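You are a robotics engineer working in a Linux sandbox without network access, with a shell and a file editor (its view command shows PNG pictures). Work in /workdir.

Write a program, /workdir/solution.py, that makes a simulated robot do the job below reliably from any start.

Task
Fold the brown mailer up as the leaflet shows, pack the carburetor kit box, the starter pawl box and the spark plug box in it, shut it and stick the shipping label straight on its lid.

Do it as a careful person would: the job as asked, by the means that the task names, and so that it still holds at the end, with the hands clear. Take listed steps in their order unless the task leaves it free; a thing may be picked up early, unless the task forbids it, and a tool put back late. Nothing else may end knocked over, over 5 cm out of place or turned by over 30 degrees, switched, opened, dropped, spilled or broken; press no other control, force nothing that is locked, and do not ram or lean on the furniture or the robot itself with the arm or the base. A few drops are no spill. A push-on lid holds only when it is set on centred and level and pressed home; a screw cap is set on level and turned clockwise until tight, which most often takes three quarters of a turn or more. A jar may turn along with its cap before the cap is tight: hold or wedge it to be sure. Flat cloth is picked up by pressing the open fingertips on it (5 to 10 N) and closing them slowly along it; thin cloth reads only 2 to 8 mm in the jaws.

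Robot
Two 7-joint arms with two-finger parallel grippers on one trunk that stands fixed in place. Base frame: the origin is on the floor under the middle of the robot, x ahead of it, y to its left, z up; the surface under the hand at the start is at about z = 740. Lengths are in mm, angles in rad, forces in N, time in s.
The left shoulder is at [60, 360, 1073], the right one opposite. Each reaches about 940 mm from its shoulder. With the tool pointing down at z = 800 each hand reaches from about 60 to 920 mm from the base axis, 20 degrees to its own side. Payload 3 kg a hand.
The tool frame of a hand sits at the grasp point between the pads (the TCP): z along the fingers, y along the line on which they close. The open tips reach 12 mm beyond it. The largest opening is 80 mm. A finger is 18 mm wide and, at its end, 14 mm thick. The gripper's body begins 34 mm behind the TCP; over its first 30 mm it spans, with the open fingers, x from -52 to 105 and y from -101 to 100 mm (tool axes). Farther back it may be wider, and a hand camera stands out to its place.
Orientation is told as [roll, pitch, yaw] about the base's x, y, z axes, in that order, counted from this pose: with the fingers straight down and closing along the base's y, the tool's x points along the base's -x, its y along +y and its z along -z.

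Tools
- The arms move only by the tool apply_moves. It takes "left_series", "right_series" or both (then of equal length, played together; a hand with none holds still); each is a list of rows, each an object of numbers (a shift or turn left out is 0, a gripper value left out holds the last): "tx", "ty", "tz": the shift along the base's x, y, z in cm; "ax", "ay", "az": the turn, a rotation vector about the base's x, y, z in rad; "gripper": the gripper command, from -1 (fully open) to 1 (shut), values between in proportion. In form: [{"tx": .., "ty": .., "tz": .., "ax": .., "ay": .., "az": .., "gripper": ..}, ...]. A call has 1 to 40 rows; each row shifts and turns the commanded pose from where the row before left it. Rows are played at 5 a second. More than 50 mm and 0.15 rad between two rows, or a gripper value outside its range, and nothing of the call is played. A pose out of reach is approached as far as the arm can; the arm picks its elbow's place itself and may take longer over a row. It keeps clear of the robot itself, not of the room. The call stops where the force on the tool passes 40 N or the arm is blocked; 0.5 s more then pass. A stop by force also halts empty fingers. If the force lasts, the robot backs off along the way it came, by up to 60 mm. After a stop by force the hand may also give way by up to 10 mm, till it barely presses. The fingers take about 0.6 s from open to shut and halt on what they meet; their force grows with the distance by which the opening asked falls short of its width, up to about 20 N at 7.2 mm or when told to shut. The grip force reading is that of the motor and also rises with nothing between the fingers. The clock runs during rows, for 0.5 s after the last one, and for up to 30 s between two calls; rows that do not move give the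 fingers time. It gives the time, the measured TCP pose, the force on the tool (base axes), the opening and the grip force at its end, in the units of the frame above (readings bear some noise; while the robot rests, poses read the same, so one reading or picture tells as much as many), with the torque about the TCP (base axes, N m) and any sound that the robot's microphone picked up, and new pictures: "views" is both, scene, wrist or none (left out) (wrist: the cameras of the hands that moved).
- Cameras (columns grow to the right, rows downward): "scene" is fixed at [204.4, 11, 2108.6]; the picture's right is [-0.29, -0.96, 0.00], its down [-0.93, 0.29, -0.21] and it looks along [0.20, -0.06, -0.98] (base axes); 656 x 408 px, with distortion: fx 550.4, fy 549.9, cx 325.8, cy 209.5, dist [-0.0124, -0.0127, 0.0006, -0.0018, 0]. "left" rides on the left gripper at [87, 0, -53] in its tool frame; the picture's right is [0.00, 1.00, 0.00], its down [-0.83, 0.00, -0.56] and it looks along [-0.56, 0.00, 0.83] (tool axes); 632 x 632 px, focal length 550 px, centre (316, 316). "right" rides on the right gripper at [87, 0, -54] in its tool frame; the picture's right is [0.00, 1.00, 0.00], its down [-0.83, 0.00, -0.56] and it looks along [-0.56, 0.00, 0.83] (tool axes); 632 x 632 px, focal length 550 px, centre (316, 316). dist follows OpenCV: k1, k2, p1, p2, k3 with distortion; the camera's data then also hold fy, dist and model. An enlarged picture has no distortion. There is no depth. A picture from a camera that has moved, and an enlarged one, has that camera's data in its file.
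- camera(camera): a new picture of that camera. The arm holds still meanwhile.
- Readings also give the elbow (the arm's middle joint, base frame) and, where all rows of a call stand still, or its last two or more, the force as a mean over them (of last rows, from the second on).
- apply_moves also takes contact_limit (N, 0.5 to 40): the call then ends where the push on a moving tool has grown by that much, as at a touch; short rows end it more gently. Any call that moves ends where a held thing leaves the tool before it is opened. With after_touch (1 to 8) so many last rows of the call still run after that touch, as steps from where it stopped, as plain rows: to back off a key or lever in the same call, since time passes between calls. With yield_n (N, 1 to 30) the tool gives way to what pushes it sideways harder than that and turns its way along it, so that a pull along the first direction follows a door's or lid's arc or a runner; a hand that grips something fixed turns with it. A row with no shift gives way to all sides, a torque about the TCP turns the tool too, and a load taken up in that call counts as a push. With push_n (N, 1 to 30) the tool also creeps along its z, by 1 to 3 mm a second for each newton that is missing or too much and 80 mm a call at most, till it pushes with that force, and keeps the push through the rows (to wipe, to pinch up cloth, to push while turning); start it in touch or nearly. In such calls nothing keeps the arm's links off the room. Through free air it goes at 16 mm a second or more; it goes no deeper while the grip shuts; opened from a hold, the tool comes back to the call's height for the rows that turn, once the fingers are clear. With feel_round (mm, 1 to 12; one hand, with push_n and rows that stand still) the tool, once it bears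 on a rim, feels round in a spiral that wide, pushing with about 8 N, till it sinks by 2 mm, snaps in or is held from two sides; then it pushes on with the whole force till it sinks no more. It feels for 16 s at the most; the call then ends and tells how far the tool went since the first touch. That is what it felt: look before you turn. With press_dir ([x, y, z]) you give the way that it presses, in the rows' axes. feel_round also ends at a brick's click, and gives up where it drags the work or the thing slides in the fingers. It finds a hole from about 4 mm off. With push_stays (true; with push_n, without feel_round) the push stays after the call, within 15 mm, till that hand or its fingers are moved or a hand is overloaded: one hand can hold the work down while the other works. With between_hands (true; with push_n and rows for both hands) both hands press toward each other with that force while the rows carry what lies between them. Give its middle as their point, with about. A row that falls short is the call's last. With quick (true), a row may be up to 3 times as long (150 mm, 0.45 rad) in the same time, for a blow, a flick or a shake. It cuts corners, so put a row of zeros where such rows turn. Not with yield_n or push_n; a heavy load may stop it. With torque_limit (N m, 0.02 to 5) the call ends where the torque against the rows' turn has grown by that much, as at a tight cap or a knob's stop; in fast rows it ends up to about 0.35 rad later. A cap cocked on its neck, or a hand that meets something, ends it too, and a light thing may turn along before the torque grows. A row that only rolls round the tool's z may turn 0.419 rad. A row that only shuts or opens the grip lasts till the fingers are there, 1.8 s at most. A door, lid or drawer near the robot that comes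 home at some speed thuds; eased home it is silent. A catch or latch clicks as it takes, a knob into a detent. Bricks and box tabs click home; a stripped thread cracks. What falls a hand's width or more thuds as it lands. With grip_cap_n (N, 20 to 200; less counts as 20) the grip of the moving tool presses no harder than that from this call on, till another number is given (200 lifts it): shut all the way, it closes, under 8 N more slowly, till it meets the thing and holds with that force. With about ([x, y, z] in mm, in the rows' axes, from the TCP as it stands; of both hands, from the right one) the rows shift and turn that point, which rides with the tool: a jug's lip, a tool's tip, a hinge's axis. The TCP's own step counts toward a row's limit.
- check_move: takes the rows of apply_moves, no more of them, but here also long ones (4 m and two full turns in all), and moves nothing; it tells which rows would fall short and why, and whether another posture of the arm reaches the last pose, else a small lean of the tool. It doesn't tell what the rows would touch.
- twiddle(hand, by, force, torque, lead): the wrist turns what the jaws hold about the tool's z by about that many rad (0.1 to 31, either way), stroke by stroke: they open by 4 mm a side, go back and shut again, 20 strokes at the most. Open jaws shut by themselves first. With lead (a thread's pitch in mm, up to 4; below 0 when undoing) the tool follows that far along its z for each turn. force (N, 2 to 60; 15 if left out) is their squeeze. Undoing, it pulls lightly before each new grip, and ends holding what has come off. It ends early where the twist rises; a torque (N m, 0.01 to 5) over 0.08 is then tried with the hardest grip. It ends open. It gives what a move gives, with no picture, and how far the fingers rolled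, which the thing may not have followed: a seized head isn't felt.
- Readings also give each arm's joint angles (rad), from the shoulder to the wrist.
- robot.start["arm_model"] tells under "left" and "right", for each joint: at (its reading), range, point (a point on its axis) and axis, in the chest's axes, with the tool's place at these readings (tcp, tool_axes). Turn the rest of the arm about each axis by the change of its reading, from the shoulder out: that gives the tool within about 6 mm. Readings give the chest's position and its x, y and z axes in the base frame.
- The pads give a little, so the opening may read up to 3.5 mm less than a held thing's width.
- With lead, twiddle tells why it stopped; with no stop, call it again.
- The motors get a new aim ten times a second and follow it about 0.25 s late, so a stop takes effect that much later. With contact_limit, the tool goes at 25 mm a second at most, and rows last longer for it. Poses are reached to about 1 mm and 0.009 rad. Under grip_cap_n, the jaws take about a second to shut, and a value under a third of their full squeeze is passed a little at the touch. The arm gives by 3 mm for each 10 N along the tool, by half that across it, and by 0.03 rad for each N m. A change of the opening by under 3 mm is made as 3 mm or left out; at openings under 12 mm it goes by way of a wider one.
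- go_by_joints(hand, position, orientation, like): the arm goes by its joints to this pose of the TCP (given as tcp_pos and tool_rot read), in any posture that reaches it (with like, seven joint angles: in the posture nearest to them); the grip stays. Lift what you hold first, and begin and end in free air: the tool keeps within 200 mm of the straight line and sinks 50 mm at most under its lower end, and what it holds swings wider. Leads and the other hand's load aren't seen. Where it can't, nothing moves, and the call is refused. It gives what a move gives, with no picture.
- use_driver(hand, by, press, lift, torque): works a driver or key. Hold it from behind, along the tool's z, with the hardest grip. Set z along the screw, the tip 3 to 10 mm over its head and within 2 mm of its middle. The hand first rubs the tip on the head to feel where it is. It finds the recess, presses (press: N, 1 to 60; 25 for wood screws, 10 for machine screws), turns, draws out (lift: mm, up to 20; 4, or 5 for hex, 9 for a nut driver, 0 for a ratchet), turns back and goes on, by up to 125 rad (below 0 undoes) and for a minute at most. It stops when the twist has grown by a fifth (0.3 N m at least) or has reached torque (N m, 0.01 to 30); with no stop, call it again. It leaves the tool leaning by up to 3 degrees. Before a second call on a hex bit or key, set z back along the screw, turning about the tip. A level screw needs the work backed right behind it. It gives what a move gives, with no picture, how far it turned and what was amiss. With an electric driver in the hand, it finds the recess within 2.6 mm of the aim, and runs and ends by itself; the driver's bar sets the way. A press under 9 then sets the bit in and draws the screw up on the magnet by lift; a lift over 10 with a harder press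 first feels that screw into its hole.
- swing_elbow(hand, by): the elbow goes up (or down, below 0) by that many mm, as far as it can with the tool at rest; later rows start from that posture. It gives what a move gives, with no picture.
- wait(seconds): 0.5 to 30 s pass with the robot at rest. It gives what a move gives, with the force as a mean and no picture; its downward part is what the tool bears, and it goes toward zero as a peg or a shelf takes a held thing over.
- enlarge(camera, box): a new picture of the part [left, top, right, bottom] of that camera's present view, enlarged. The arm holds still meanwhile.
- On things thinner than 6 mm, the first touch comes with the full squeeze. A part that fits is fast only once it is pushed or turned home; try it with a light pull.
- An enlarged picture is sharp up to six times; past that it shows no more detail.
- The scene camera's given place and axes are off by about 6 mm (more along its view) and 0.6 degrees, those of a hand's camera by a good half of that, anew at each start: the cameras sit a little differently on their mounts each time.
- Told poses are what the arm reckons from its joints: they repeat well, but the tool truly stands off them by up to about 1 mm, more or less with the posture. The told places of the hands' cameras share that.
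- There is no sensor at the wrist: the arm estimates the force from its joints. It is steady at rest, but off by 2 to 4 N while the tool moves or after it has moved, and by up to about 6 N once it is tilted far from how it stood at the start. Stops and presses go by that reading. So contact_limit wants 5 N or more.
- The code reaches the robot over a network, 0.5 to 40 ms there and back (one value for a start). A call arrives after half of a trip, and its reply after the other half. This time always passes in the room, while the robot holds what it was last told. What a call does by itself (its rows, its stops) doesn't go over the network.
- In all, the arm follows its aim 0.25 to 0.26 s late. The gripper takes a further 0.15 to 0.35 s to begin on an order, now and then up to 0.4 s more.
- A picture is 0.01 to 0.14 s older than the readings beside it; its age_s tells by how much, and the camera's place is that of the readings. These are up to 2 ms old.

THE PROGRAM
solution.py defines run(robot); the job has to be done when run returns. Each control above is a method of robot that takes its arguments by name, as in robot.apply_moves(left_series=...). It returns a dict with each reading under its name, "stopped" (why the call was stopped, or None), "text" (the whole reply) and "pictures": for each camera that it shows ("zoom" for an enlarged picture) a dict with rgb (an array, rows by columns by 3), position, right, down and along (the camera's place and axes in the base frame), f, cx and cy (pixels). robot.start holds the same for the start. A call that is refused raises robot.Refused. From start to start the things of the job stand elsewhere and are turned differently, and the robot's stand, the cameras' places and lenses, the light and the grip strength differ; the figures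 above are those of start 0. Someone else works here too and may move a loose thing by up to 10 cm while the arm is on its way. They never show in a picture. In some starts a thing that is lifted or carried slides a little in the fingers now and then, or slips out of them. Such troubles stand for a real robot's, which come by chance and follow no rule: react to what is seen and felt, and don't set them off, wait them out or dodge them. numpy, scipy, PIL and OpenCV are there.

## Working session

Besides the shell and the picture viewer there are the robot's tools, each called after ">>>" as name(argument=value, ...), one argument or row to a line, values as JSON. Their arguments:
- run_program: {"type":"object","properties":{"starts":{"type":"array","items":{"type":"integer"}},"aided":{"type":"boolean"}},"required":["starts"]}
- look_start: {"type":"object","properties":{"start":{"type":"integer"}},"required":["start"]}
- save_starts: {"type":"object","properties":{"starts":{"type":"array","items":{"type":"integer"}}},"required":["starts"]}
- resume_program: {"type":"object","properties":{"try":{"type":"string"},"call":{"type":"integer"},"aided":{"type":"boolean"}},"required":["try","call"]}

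Start 0 reads:
clock: 0.0
left_tcp_pos: [503.3, 215.7, 1043.1]
left_tool_rot: [0.0, 0.002, -0.002]
left_wrist_force: [0.0, 0.0, 0.0]
left_wrist_torque: [0.0, 0.0, 0.0]
left_grip_width: 80.0
left_grasp_force: 0.0
left_joint angles: [0.209, -0.209, 0.103, 2.381, 0.026, 0.972, 0.293]
left_elbow: [72.1, 349.0, 1399.2]
right_tcp_pos: [510.1, -141.8, 1051.6]
right_tool_rot: [0.0, 0.0, 0.002]
right_wrist_force: [0.0, 0.0, 0.0]
right_wrist_torque: [0.0, 0.0, 0.0]
right_grip_width: 80.0
right_grasp_force: 0.1
right_joint angles: [0.351, -0.12, 0.098, 2.262, 0.014, 1.0, 0.44]
right_elbow: [97.9, -337.0, 1397.1]
chest position: [0.2, -0.0, 1073.0]
chest axes: [[1.0, 0.0004, 0.0], [-0.0004, 1.0, 0.0], [0.0, 0.0, 1.0]]
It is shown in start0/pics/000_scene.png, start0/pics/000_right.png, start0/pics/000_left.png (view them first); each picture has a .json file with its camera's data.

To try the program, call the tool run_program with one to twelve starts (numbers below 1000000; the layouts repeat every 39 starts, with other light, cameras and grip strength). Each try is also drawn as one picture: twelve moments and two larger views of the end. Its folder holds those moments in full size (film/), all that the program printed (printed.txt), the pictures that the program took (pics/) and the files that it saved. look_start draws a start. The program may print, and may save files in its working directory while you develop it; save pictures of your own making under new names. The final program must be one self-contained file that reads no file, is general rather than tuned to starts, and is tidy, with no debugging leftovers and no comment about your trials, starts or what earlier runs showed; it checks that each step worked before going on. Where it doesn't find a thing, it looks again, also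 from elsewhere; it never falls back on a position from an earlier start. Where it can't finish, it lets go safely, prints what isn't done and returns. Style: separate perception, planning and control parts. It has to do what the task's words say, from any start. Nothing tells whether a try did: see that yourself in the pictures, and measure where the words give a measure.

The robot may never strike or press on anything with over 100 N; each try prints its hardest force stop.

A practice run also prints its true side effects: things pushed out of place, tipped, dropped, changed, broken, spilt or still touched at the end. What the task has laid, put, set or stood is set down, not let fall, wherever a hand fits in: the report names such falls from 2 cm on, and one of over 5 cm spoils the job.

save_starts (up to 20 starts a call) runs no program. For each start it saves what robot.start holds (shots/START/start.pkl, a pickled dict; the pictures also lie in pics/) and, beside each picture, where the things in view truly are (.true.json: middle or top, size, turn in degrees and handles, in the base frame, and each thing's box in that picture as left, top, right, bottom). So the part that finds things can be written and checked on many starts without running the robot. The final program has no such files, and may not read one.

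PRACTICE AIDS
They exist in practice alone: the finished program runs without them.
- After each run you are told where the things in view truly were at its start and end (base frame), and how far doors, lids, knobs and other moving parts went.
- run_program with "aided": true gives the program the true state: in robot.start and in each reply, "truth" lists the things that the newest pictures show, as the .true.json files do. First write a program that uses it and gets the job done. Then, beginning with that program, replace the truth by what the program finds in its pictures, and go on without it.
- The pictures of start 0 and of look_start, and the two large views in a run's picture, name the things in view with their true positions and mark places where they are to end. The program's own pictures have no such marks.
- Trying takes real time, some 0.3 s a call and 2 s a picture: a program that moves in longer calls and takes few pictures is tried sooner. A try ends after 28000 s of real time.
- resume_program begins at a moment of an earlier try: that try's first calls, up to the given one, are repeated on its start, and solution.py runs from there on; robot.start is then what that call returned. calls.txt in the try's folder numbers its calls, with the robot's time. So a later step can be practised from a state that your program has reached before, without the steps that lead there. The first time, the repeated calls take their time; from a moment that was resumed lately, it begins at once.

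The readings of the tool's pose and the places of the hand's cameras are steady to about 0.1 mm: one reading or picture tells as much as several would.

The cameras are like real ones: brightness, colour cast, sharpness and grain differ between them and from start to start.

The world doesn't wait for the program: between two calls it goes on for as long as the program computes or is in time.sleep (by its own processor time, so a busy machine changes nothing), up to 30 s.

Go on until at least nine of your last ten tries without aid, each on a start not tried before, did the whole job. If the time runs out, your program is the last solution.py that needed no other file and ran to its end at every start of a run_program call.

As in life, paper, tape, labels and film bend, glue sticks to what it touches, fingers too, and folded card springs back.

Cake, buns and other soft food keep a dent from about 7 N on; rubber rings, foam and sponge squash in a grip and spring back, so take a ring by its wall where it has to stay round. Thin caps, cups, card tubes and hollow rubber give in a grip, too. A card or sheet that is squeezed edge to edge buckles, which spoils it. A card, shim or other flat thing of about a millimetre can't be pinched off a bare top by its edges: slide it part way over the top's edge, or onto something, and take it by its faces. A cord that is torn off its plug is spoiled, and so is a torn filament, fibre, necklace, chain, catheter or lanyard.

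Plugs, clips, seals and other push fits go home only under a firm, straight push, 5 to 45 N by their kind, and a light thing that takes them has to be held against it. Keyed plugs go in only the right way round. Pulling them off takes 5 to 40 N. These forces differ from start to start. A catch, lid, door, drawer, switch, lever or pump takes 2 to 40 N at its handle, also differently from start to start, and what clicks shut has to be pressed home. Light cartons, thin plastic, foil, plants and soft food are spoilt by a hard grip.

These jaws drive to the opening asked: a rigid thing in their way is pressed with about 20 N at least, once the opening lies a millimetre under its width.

```bash
cd /workdir; ls -laR . | head -50; cat start0/pics/*.json; nproc; free -g; python3 -V; pip list 2>/dev/null
```

```text
.:
total 16
drwxr-xr-x  4 agent agent 4096 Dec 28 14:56 .
drwxr-xr-x 22 root  root  4096 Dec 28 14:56 ..
drwxr-xr-x  2 agent agent 4096 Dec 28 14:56 pics
drwxr-xr-x  3 agent agent 4096 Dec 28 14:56 start0

./pics:
total 8
drwxr-xr-x 2 agent agent 4096 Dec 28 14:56 .
drwxr-xr-x 4 agent agent 4096 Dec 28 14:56 ..

./start0:
total 12
drwxr-xr-x 3 agent agent 4096 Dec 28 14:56 .
drwxr-xr-x 4 agent agent 4096 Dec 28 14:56 ..
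drwxr-xr-x 2 agent agent 4096 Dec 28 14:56 pics

./start0/pics:
total 1472
drwxr-xr-x 2 agent agent   4096 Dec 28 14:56 .
drwxr-xr-x 3 agent agent   4096 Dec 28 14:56 ..
-rw-r--r-- 1 agent agent    192 Jan  1  1970 000_left.json
-rw-r--r-- 1 agent agent 581964 Jan  1  1970 000_left.png
-rw-r--r-- 1 agent agent    191 Jan  1  1970 000_right.json
-rw-r--r-- 1 agent agent 476938 Jan  1  1970 000_right.png
-rw-r--r-- 1 agent agent    274 Jan  1  1970 000_scene.json
-rw-r--r-- 1 agent agent 418741 Jan  1  1970 000_scene.png
{"position": [416.2, 216.8, 1097.1], "right": [0.0018, 1.0, 0.0008], "down": [0.828, -0.0019, 0.5608], "along": [0.5608, -0.0003, -0.828], "f": 550.5, "cx": 316.0, "cy": 316.0, "age_s": 0.038}{"position": [423.6, -142.4, 1104.8], "right": [-0.001, 1.0, 0.0005], "down": [0.8273, 0.0005, 0.5617], "along": [0.5617, 0.001, -0.8274], "f": 550.5, "cx": 316.0, "cy": 316.0, "age_s": 0.04}{"position": [204.4, 11.0, 2108.6], "right": [-0.2937, -0.9559, 0.0], "down": [-0.9337, 0.2869, -0.2144], "along": [0.205, -0.063, -0.9767], "f": 550.4, "cx": 325.8, "cy": 209.5, "fy": 549.9, "dist": [-0.0124, -0.0127, 0.0006, -0.0018, 0], "model": "radial", "age_s": 0.075}2
               total        used        free      shared  buff/cache   available
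Mem:               3           0           3           0           0           3
Swap:              0           0           0
Python 3.13.15
```

View /workdir/start0/pics/000_scene.png

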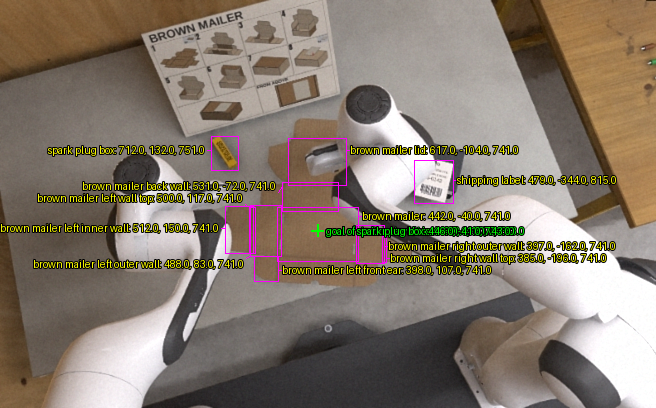

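View /workdir/start0/pics/000_left.png

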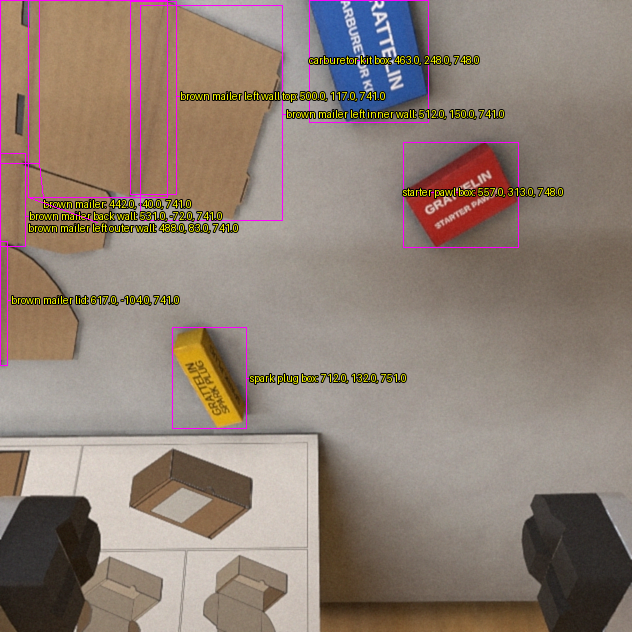

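View /workdir/start0/pics/000_right.png

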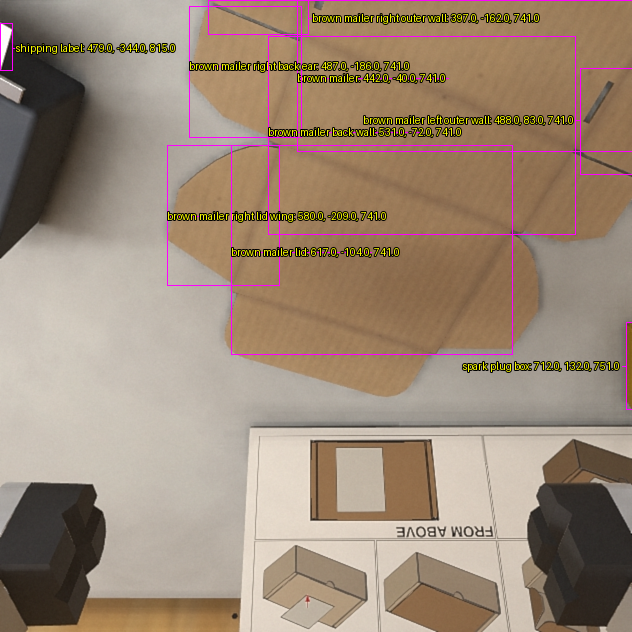

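>>> save_starts(
  starts=[0,1,2,3,4,5,6,7,8,9,10,11,12,13,14,15,16,17,18,19],
)

```text
shots/0: start.pkl, pics/000_scene.true.json, pics/000_right.true.json, pics/000_left.true.json
shots/1: start.pkl, pics/000_scene.true.json, pics/000_right.true.json, pics/000_left.true.json
shots/2: start.pkl, pics/000_scene.true.json, pics/000_right.true.json, pics/000_left.true.json
shots/3: start.pkl, pics/000_scene.true.json, pics/000_right.true.json, pics/000_left.true.json
shots/4: start.pkl, pics/000_scene.true.json, pics/000_right.true.json, pics/000_left.true.json
shots/5: start.pkl, pics/000_scene.true.json, pics/000_right.true.json, pics/000_left.true.json
shots/6: start.pkl, pics/000_scene.true.json, pics/000_right.true.json, pics/000_left.true.json
shots/7: start.pkl, pics/000_scene.true.json, pics/000_right.true.json, pics/000_left.true.json
shots/8: start.pkl, pics/000_scene.true.json, pics/000_right.true.json, pics/000_left.true.json
shots/9: start.pkl, pics/000_scene.true.json, pics/000_right.true.json, pics/000_left.true.json
shots/10: start.pkl, pics/000_scene.true.json, pics/000_right.true.json, pics/000_left.true.json
shots/11: start.pkl, pics/000_scene.true.json, pics/000_right.true.json, pics/000_left.true.json
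shots/12: start.pkl, pics/000_scene.true.json, pics/000_right.true.json, pics/000_left.true.json
shots/13: start.pkl, pics/000_scene.true.json, pics/000_right.true.json, pics/000_left.true.json
shots/14: start.pkl, pics/000_scene.true.json, pics/000_right.true.json, pics/000_left.true.json
shots/15: start.pkl, pics/000_scene.true.json, pics/000_right.true.json, pics/000_left.true.json
shots/16: start.pkl, pics/000_scene.true.json, pics/000_right.true.json, pics/000_left.true.json
shots/17: start.pkl, pics/000_scene.true.json, pics/000_right.true.json, pics/000_left.true.json
shots/18: start.pkl, pics/000_scene.true.json, pics/000_right.true.json, pics/000_left.true.json
shots/19: start.pkl, pics/000_scene.true.json, pics/000_right.true.json, pics/000_left.true.json
```

>>> look_start(
  start=1,
)

```text
clock: 0.0
left_tcp_pos: [584.1, 297.9, 986.0]
left_tool_rot: [0.0, 0.0, -0.002]
left_wrist_force: [0.0, 0.0, 0.0]
left_wrist_torque: [0.0, 0.0, 0.0]
left_grip_width: 80.0
left_grasp_force: 0.0
left_joint angles: [0.094, 0.045, 0.024, 2.248, -0.002, 0.848, 0.119]
left_elbow: [156.1, 349.1, 1384.9]
right_tcp_pos: [624.5, -170.3, 1024.1]
right_tool_rot: [0.0, 0.0, 0.0]
right_wrist_force: [0.0, 0.0, 0.0]
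right_wrist_torque: [0.0, 0.0, 0.0]
right_grip_width: 80.0
right_grasp_force: 0.0
right_joint angles: [0.232, 0.187, 0.098, 1.953, -0.021, 1.002, 0.339]
right_elbow: [194.2, -319.9, 1368.0]
chest position: [0.0, -0.0, 1073.1]
chest axes: [[1.0, 0.0, 0.0], [0.0, 1.0, 0.0], [0.0, 0.0, 1.0]]
pictures: runs/002_start1/pics/000_scene.png, runs/002_start1/pics/000_right.png, runs/002_start1/pics/000_left.png
```

>>> save_starts(
  starts=[20,21,22,23,24,25,26,27,28,29,30,31,32,33,34,35,36,37,38],
)

```text
shots/20: start.pkl, pics/000_scene.true.json, pics/000_right.true.json, pics/000_left.true.json
shots/21: start.pkl, pics/000_scene.true.json, pics/000_right.true.json, pics/000_left.true.json
shots/22: start.pkl, pics/000_scene.true.json, pics/000_right.true.json, pics/000_left.true.json
shots/23: start.pkl, pics/000_scene.true.json, pics/000_right.true.json, pics/000_left.true.json
shots/24: start.pkl, pics/000_scene.true.json, pics/000_right.true.json, pics/000_left.true.json
shots/25: start.pkl, pics/000_scene.true.json, pics/000_right.true.json, pics/000_left.true.json
shots/26: start.pkl, pics/000_scene.true.json, pics/000_right.true.json, pics/000_left.true.json
shots/27: start.pkl, pics/000_scene.true.json, pics/000_right.true.json, pics/000_left.true.json
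shots/28: start.pkl, pics/000_scene.true.json, pics/000_right.true.json, pics/000_left.true.json
shots/29: start.pkl, pics/000_scene.true.json, pics/000_right.true.json, pics/000_left.true.json
shots/30: start.pkl, pics/000_scene.true.json, pics/000_right.true.json, pics/000_left.true.json
shots/31: start.pkl, pics/000_scene.true.json, pics/000_right.true.json, pics/000_left.true.json
shots/32: start.pkl, pics/000_scene.true.json, pics/000_right.true.json, pics/000_left.true.json
shots/33: start.pkl, pics/000_scene.true.json, pics/000_right.true.json, pics/000_left.true.json
shots/34: start.pkl, pics/000_scene.true.json, pics/000_right.true.json, pics/000_left.true.json
shots/35: start.pkl, pics/000_scene.true.json, pics/000_right.true.json, pics/000_left.true.json
shots/36: start.pkl, pics/000_scene.true.json, pics/000_right.true.json, pics/000_left.true.json
shots/37: start.pkl, pics/000_scene.true.json, pics/000_right.true.json, pics/000_left.true.json
shots/38: start.pkl, pics/000_scene.true.json, pics/000_right.true.json, pics/000_left.true.json
```

```bash
cd /workdir; ls -R shots/0 shots/1; for f in shots/0/pics/*.true.json; do echo $f; cat $f; echo; done; python3 -c "
import pickle
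d=pickle.load(open('shots/0/start.pkl','rb'))
for k,v in d.items():
    if k!='pictures': print(k,repr(v)[:3000])
for k,v in d['pictures'].items(): print(k,{a:(b if a!='rgb' else b.shape) for a,b in v.items()})
"
```

```text
shots/0:
pics
start.pkl

shots/0/pics:
000_left.json
000_left.png
000_left.true.json
000_right.json
000_right.png
000_right.true.json
000_scene.json
000_scene.png
000_scene.true.json

shots/1:
pics
start.pkl

shots/1/pics:
000_left.json
000_left.png
000_left.true.json
000_right.json
000_right.png
000_right.true.json
000_scene.json
000_scene.png
000_scene.true.json
shots/0/pics/000_left.true.json
{"time_s": 0.0, "things": [{"name": "brown mailer", "centre": [442.0, -40.0, 741.0], "size": [196.0, 123.0, 3.0], "yaw": -110.0, "tilt": 0, "foot_top_z": [740.0, 743.0], "box": [0, 0, 39, 163]}, {"name": "carburetor kit box", "centre": [463.0, 248.0, 748.0], "size": [75.0, 50.0, 17.0], "yaw": 18.0, "tilt": 0, "foot_top_z": [740.0, 757.0], "box": [309, 0, 428, 122]}, {"name": "brown mailer inside", "top": [446.0, -41.0, 743.0], "size": [152.0, 96.0], "yaw": -110.0}, {"name": "starter pawl box", "centre": [557.0, 313.0, 748.0], "size": [60.0, 42.0, 17.0], "yaw": 124.0, "tilt": 0, "foot_top_z": [740.0, 757.0], "box": [403, 142, 518, 247]}, {"name": "spark plug box", "centre": [712.0, 132.0, 751.0], "size": [88.0, 24.0, 22.0], "yaw": -163.0, "tilt": 0, "foot_top_z": [740.0, 762.0], "box": [172, 327, 246, 428]}, {"name": "shipping label", "centre": [479.0, -344.0, 815.0], "size": [76.0, 100.0, 0.0], "yaw": -121.0, "tilt": 0, "foot_top_z": [814.0, 816.0]}, {"name": "brown mailer left inner wall", "centre": [512.0, 150.0, 741.0], "handles": [[520.0, 173.0, 741.0]], "moves": "turns", "axis": [0.94, -0.35, 0.0], "pivot": [501.0, 120.0, 741.0], "now": 0.0, "shut_open":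 [90.0, 0.0], "box": [140, 5, 282, 220]}, {"name": "brown mailer right back ear", "centre": [487.0, -186.0, 741.0], "handles": [[476.0, -206.0, 741.0]], "moves": "turns", "axis": [-0.94, 0.35, 0.0], "pivot": [498.0, -161.0, 741.0], "now": 0.0, "shut_open": [90.0, 0.0]}, {"name": "brown mailer left wall top", "centre": [500.0, 117.0, 741.0], "moves": "turns", "axis": [0.94, -0.35, 0.0], "pivot": [499.0, 114.0, 741.0], "now": 0.0, "shut_open": [90.0, 0.0], "box": [130, 1, 176, 194]}, {"name": "brown mailer back wall", "centre": [531.0, -72.0, 741.0], "moves": "turns", "axis": [-0.35, -0.94, 0.0], "pivot": [500.0, -61.0, 741.0], "now": -0.0, "shut_open": [90.0, 0.0], "box": [0, 153, 25, 246]}, {"name": "brown mailer right lid wing", "centre": [580.0, -209.0, 741.0], "handles": [[583.0, -235.0, 741.0]], "moves": "turns", "axis": [-0.94, 0.35, 0.0], "pivot": [586.0, -185.0, 741.0], "now": 0.0, "shut_open": [90.0, 0.0]}, {"name": "brown mailer left outer wall", "centre": [488.0, 83.0, 741.0], "moves": "turns", "axis": [0.94, -0.35, 0.0], "pivot": [476.0, 53.0, 741.0], "now": 0.0, "shut_open": [90.0, 0.0], "box": [28, 0, 167, 197]}, {"name": "brown mailer lid", "centre": [617.0, -104.0, 741.0], "moves": "turns", "axis": [-0.35, -0.94, 0.0], "pivot": [561.0, -83.0, 741.0], "now": -0.0, "shut_open": [90.0, 0.0], "box": [0, 241, 7, 365]}, {"name": "brown mailer right outer wall", "centre": [397.0, -162.0, 741.0], "moves": "turns", "axis": [-0.94, 0.35, 0.0], "pivot": [408.0, -132.0, 741.0], "now": 0.0, "shut_open": [90.0, 0.0]}, {"name": "brown mailer left front ear", "centre": [398.0, 107.0, 741.0], "handles": [[409.0, 127.0, 741.0]], "moves": "turns", "axis": [0.94, -0.35, 0.0], "pivot": [386.0, 82.0, 741.0], "now": -0.0, "shut_open": [90.0, 0.0]}, {"name": "brown mailer right wall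 top", "centre": [385.0, -196.0, 741.0], "moves": "turns", "axis": [-0.94, 0.35, 0.0], "pivot": [386.0, -193.0, 741.0], "now": 0.0, "shut_open": [90.0, 0.0]}]}
shots/0/pics/000_right.true.json
{"time_s": 0.0, "things": [{"name": "brown mailer", "centre": [442.0, -40.0, 741.0], "size": [196.0, 123.0, 3.0], "yaw": -110.0, "tilt": 0, "foot_top_z": [740.0, 743.0], "box": [297, 0, 632, 151]}, {"name": "carburetor kit box", "centre": [463.0, 248.0, 748.0], "size": [75.0, 50.0, 17.0], "yaw": 18.0, "tilt": 0, "foot_top_z": [740.0, 757.0]}, {"name": "brown mailer inside", "top": [446.0, -41.0, 743.0], "size": [152.0, 96.0], "yaw": -110.0}, {"name": "starter pawl box", "centre": [557.0, 313.0, 748.0], "size": [60.0, 42.0, 17.0], "yaw": 124.0, "tilt": 0, "foot_top_z": [740.0, 757.0]}, {"name": "spark plug box", "centre": [712.0, 132.0, 751.0], "size": [88.0, 24.0, 22.0], "yaw": -163.0, "tilt": 0, "foot_top_z": [740.0, 762.0], "box": [626, 322, 632, 409]}, {"name": "shipping label", "centre": [479.0, -344.0, 815.0], "size": [76.0, 100.0, 0.0], "yaw": -121.0, "tilt": 0, "foot_top_z": [814.0, 816.0], "box": [0, 23, 12, 70]}, {"name": "brown mailer left inner wall", "centre": [512.0, 150.0, 741.0], "handles": [[520.0, 173.0, 741.0]], "moves": "turns", "axis": [0.94, -0.35, 0.0], "pivot": [501.0, 120.0, 741.0], "now": 0.0, "shut_open": [90.0, 0.0]}, {"name": "brown mailer right back ear", "centre": [487.0, -186.0, 741.0], "handles": [[476.0, -206.0, 741.0]], "moves": "turns", "axis": [-0.94, 0.35, 0.0], "pivot": [498.0, -161.0, 741.0], "now": 0.0, "shut_open": [90.0, 0.0], "box": [189, 6, 301, 137]}, {"name": "brown mailer left wall top", "centre": [500.0, 117.0, 741.0], "moves": "turns", "axis": [0.94, -0.35, 0.0], "pivot": [499.0, 114.0, 741.0], "now": 0.0, "shut_open": [90.0, 0.0]},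 {"name": "brown mailer back wall", "centre": [531.0, -72.0, 741.0], "moves": "turns", "axis": [-0.35, -0.94, 0.0], "pivot": [500.0, -61.0, 741.0], "now": -0.0, "shut_open": [90.0, 0.0], "box": [268, 36, 575, 234]}, {"name": "brown mailer right lid wing", "centre": [580.0, -209.0, 741.0], "handles": [[583.0, -235.0, 741.0]], "moves": "turns", "axis": [-0.94, 0.35, 0.0], "pivot": [586.0, -185.0, 741.0], "now": 0.0, "shut_open": [90.0, 0.0], "box": [167, 145, 279, 285]}, {"name": "brown mailer left outer wall", "centre": [488.0, 83.0, 741.0], "moves": "turns", "axis": [0.94, -0.35, 0.0], "pivot": [476.0, 53.0, 741.0], "now": 0.0, "shut_open": [90.0, 0.0], "box": [580, 68, 632, 174]}, {"name": "brown mailer lid", "centre": [617.0, -104.0, 741.0], "moves": "turns", "axis": [-0.35, -0.94, 0.0], "pivot": [561.0, -83.0, 741.0], "now": -0.0, "shut_open": [90.0, 0.0], "box": [231, 145, 512, 354]}, {"name": "brown mailer right outer wall", "centre": [397.0, -162.0, 741.0], "moves": "turns", "axis": [-0.94, 0.35, 0.0], "pivot": [408.0, -132.0, 741.0], "now": 0.0, "shut_open": [90.0, 0.0], "box": [208, 0, 308, 34]}, {"name": "brown mailer left front ear", "centre": [398.0, 107.0, 741.0], "handles": [[409.0, 127.0, 741.0]], "moves": "turns", "axis": [0.94, -0.35, 0.0], "pivot": [386.0, 82.0, 741.0], "now": -0.0, "shut_open": [90.0, 0.0]}, {"name": "brown mailer right wall top", "centre": [385.0, -196.0, 741.0], "moves": "turns", "axis": [-0.94, 0.35, 0.0], "pivot": [386.0, -193.0, 741.0], "now": 0.0, "shut_open": [90.0, 0.0]}]}
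shots/0/pics/000_scene.true.json
{"time_s": 0.0, "things": [{"name": "brown mailer", "centre": [442.0, -40.0, 741.0], "size": [196.0, 123.0, 3.0], "yaw": -110.0, "tilt": 0, "foot_top_z": [740.0, 743.0], "box": [277, 207, 358, 261]}, {"name": "carburetor kit box", "centre": [463.0, 248.0, 748.0], "size": [75.0, 50.0, 17.0], "yaw": 18.0, "tilt": 0, "foot_top_z": [740.0, 757.0]}, {"name": "brown mailer inside", "top": [446.0, -41.0, 743.0], "size": [152.0, 96.0], "yaw": -110.0}, {"name": "starter pawl box", "centre": [557.0, 313.0, 748.0], "size": [60.0, 42.0, 17.0], "yaw": 124.0, "tilt": 0, "foot_top_z": [740.0, 757.0]}, {"name": "spark plug box", "centre": [712.0, 132.0, 751.0], "size": [88.0, 24.0, 22.0], "yaw": -163.0, "tilt": 0, "foot_top_z": [740.0, 762.0], "box": [211, 136, 238, 170]}, {"name": "shipping label", "centre": [479.0, -344.0, 815.0], "size": [76.0, 100.0, 0.0], "yaw": -121.0, "tilt": 0, "foot_top_z": [814.0, 816.0], "box": [414, 160, 453, 203]}, {"name": "brown mailer left inner wall", "centre": [512.0, 150.0, 741.0], "handles": [[520.0, 173.0, 741.0]], "moves": "turns", "axis": [0.94, -0.35, 0.0], "pivot": [501.0, 120.0, 741.0], "now": 0.0, "shut_open": [90.0, 0.0], "box": [225, 206, 253, 253]}, {"name": "brown mailer right back ear", "centre": [487.0, -186.0, 741.0], "handles": [[476.0, -206.0, 741.0]], "moves": "turns", "axis": [-0.94, 0.35, 0.0], "pivot": [498.0, -161.0, 741.0], "now": 0.0, "shut_open": [90.0, 0.0]}, {"name": "brown mailer left wall top", "centre": [500.0, 117.0, 741.0], "moves": "turns", "axis": [0.94, -0.35, 0.0], "pivot": [499.0, 114.0, 741.0], "now": 0.0, "shut_open": [90.0, 0.0], "box": [249, 207, 255, 253]}, {"name": "brown mailer back wall", "centre": [531.0, -72.0, 741.0], "moves": "turns", "axis": [-0.35, -0.94, 0.0], "pivot":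 [500.0, -61.0, 741.0], "now": -0.0, "shut_open": [90.0, 0.0], "box": [282, 182, 338, 211]}, {"name": "brown mailer right lid wing", "centre": [580.0, -209.0, 741.0], "handles": [[583.0, -235.0, 741.0]], "moves": "turns", "axis": [-0.94, 0.35, 0.0], "pivot": [586.0, -185.0, 741.0], "now": 0.0, "shut_open": [90.0, 0.0]}, {"name": "brown mailer left outer wall", "centre": [488.0, 83.0, 741.0], "moves": "turns", "axis": [0.94, -0.35, 0.0], "pivot": [476.0, 53.0, 741.0], "now": 0.0, "shut_open": [90.0, 0.0], "box": [250, 205, 281, 256]}, {"name": "brown mailer lid", "centre": [617.0, -104.0, 741.0], "moves": "turns", "axis": [-0.35, -0.94, 0.0], "pivot": [561.0, -83.0, 741.0], "now": -0.0, "shut_open": [90.0, 0.0], "box": [288, 138, 346, 185]}, {"name": "brown mailer right outer wall", "centre": [397.0, -162.0, 741.0], "moves": "turns", "axis": [-0.94, 0.35, 0.0], "pivot": [408.0, -132.0, 741.0], "now": 0.0, "shut_open": [90.0, 0.0], "box": [356, 225, 384, 263]}, {"name": "brown mailer left front ear", "centre": [398.0, 107.0, 741.0], "handles": [[409.0, 127.0, 741.0]], "moves": "turns", "axis": [0.94, -0.35, 0.0], "pivot": [386.0, 82.0, 741.0], "now": -0.0, "shut_open": [90.0, 0.0], "box": [254, 256, 278, 281]}, {"name": "brown mailer right wall top", "centre": [385.0, -196.0, 741.0], "moves": "turns", "axis": [-0.94, 0.35, 0.0], "pivot": [386.0, -193.0, 741.0], "now": 0.0, "shut_open": [90.0, 0.0], "box": [382, 236, 386, 262]}]}
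stopped None
text 'clock: 0.0\nleft_tcp_pos: [503.3, 215.7, 1043.1]\nleft_tool_rot: [0.0, 0.002, -0.002]\nleft_wrist_force: [0.0, 0.0, 0.0]\nleft_wrist_torque: [0.0, 0.0, 0.0]\nleft_grip_width: 80.0\nleft_grasp_force: 0.0\nleft_joint angles: [0.209, -0.209, 0.103, 2.381, 0.026, 0.972, 0.293]\nleft_elbow: [72.1, 349.0, 1399.2]\nright_tcp_pos: [510.1, -141.8, 1051.6]\nright_tool_rot: [0.0, 0.0, 0.002]\nright_wrist_force: [0.0, 0.0, 0.0]\nright_wrist_torque: [0.0, 0.0, 0.0]\nright_grip_width: 80.0\nright_grasp_force: 0.1\nright_joint angles: [0.351, -0.12, 0.098, 2.262, 0.014, 1.0, 0.44]\nright_elbow: [97.9, -337.0, 1397.1]\nchest position: [0.2, -0.0, 1073.0]\nchest axes: [[1.0, 0.0004, 0.0], [-0.0004, 1.0, 0.0], [0.0, 0.0, 1.0]]'
clock 0.0
left_tcp_pos [503.3, 215.7, 1043.1]
left_tool_rot [0.0, 0.002, -0.002]
left_wrist_force [0.0, 0.0, 0.0]
left_wrist_torque [0.0, 0.0, 0.0]
left_grip_width 80.0
left_grasp_force 0.0
left_joint angles [0.209, -0.209, 0.103, 2.381, 0.026, 0.972, 0.293]
left_elbow [72.1, 349.0, 1399.2]
right_tcp_pos [510.1, -141.8, 1051.6]
right_tool_rot [0.0, 0.0, 0.002]
right_wrist_force [0.0, 0.0, 0.0]
right_wrist_torque [0.0, 0.0, 0.0]
right_grip_width 80.0
right_grasp_force 0.1
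right_joint angles [0.351, -0.12, 0.098, 2.262, 0.014, 1.0, 0.44]
right_elbow [97.9, -337.0, 1397.1]
chest position [0.2, -0.0, 1073.0]
chest axes [[1.0, 0.0004, 0.0], [-0.0004, 1.0, 0.0], [0.0, 0.0, 1.0]]
arm_model {'left': {'at': [0.20874, -0.20996, 0.1035, 2.38028, 0.02601, 0.97162, 0.29322], 'range': [[-2.86234, 2.86234], [-1.72788, 1.72788], [-2.86234, 2.86234], [0.10472, 3.03687], [-2.86234, 2.86234], [-0.57596, 3.12414], [-3.64774, 2.07694]], 'point': [[60.0, 360.0, 0.0], [60.0, 360.0, 0.0], [-4.4, 373.7, 309.1], [72.3, 348.7, 326.2], [419.4, 240.9, 177.3], [419.4, 240.9, 177.3], [503.5, 215.3, 70.2]], 'axis': [[0.0, 0.0, -1.0], [0.2072, 0.9783, 0.0], [0.2039, -0.0432, -0.978], [0.3049, 0.9521, 0.0215], [-0.7895, 0.24, 0.5649], [0.2909, 0.9568, 0.0], [0.0011, -0.0004, 1.0]], 'slides': [False, False, False, False, False, False, False], 'tcp': [503.4, 215.4, -29.8], 'tool_axes': [[-1.0, 0.002, 0.0011], [0.002, 1.0, 0.0004], [-0.0011, 0.0004, -1.0]]}, 'right': {'at': [0.35064, -0.1206, 0.09844, 2.26107, 0.01414, 1.00025, 0.44017], 'range': [[-2.86234, 2.86234], [-1.72788, 1.72788], [-2.86234, 2.86234], [0.10472, 3.03687], [-2.86234, 2.86234], [-0.57596, 3.12414], [-3.64774, 2.07694]], 'point': [[60.0, -360.0, 0.0], [60.0, -360.0, 0.0], [24.3, -373.1, 313.7], [98.1, -337.4, 323.6], [430.2, -179.5, 185.7], [430.2, -179.5, 185.7], [509.8, -141.9, 78.7]], 'axis': [[0.0, 0.0, 1.0], [-0.3436, 0.9391, 0.0], [-0.1129, -0.0413, 0.9927], [-0.4335, 0.9011, -0.0118], [0.7613, 0.3591, -0.5399], [-0.4266, 0.9044, 0.0001], [0.0001, 0.0002, -1.0]], 'slides': [False, False, False, False, False, False, False], 'tcp': [509.8, -141.9, -21.3], 'tool_axes': [[-1.0, -0.0006, -0.0001], [-0.0006, 1.0, 0.0002], [0.0001, 0.0002, -1.0]]}}
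scene {'position': array([ 204.4,   11. , 2108.6]), 'right': array([-0.2937, -0.9559,  0.    ]), 'down': array([-0.9337,  0.2869, -0.2144]), 'along': array([ 0.205 , -0.063 , -0.9767]), 'f': 550.4, 'cx': 325.8, 'cy': 209.5, 'fy': 549.9, 'dist': array([-0.0124, -0.0127,  0.0006, -0.0018,  0.    ]), 'model': 'radial', 'age_s': 0.075, 'rgb': (408, 656, 3)}
right {'position': array([ 423.6, -142.4, 1104.8]), 'right': array([-1.e-03,  1.e+00,  5.e-04]), 'down': array([8.273e-01, 5.000e-04, 5.617e-01]), 'along': array([ 0.5617,  0.001 , -0.8274]), 'f': 550.5, 'cx': 316.0, 'cy': 316.0, 'age_s': 0.04, 'rgb': (632, 632, 3)}
left {'position': array([ 416.2,  216.8, 1097.1]), 'right': array([1.8e-03, 1.0e+00, 8.0e-04]), 'down': array([ 0.828 , -0.0019,  0.5608]), 'along': array([ 5.608e-01, -3.000e-04, -8.280e-01]), 'f': 550.5, 'cx': 316.0, 'cy': 316.0, 'age_s': 0.038, 'rgb': (632, 632, 3)}
```

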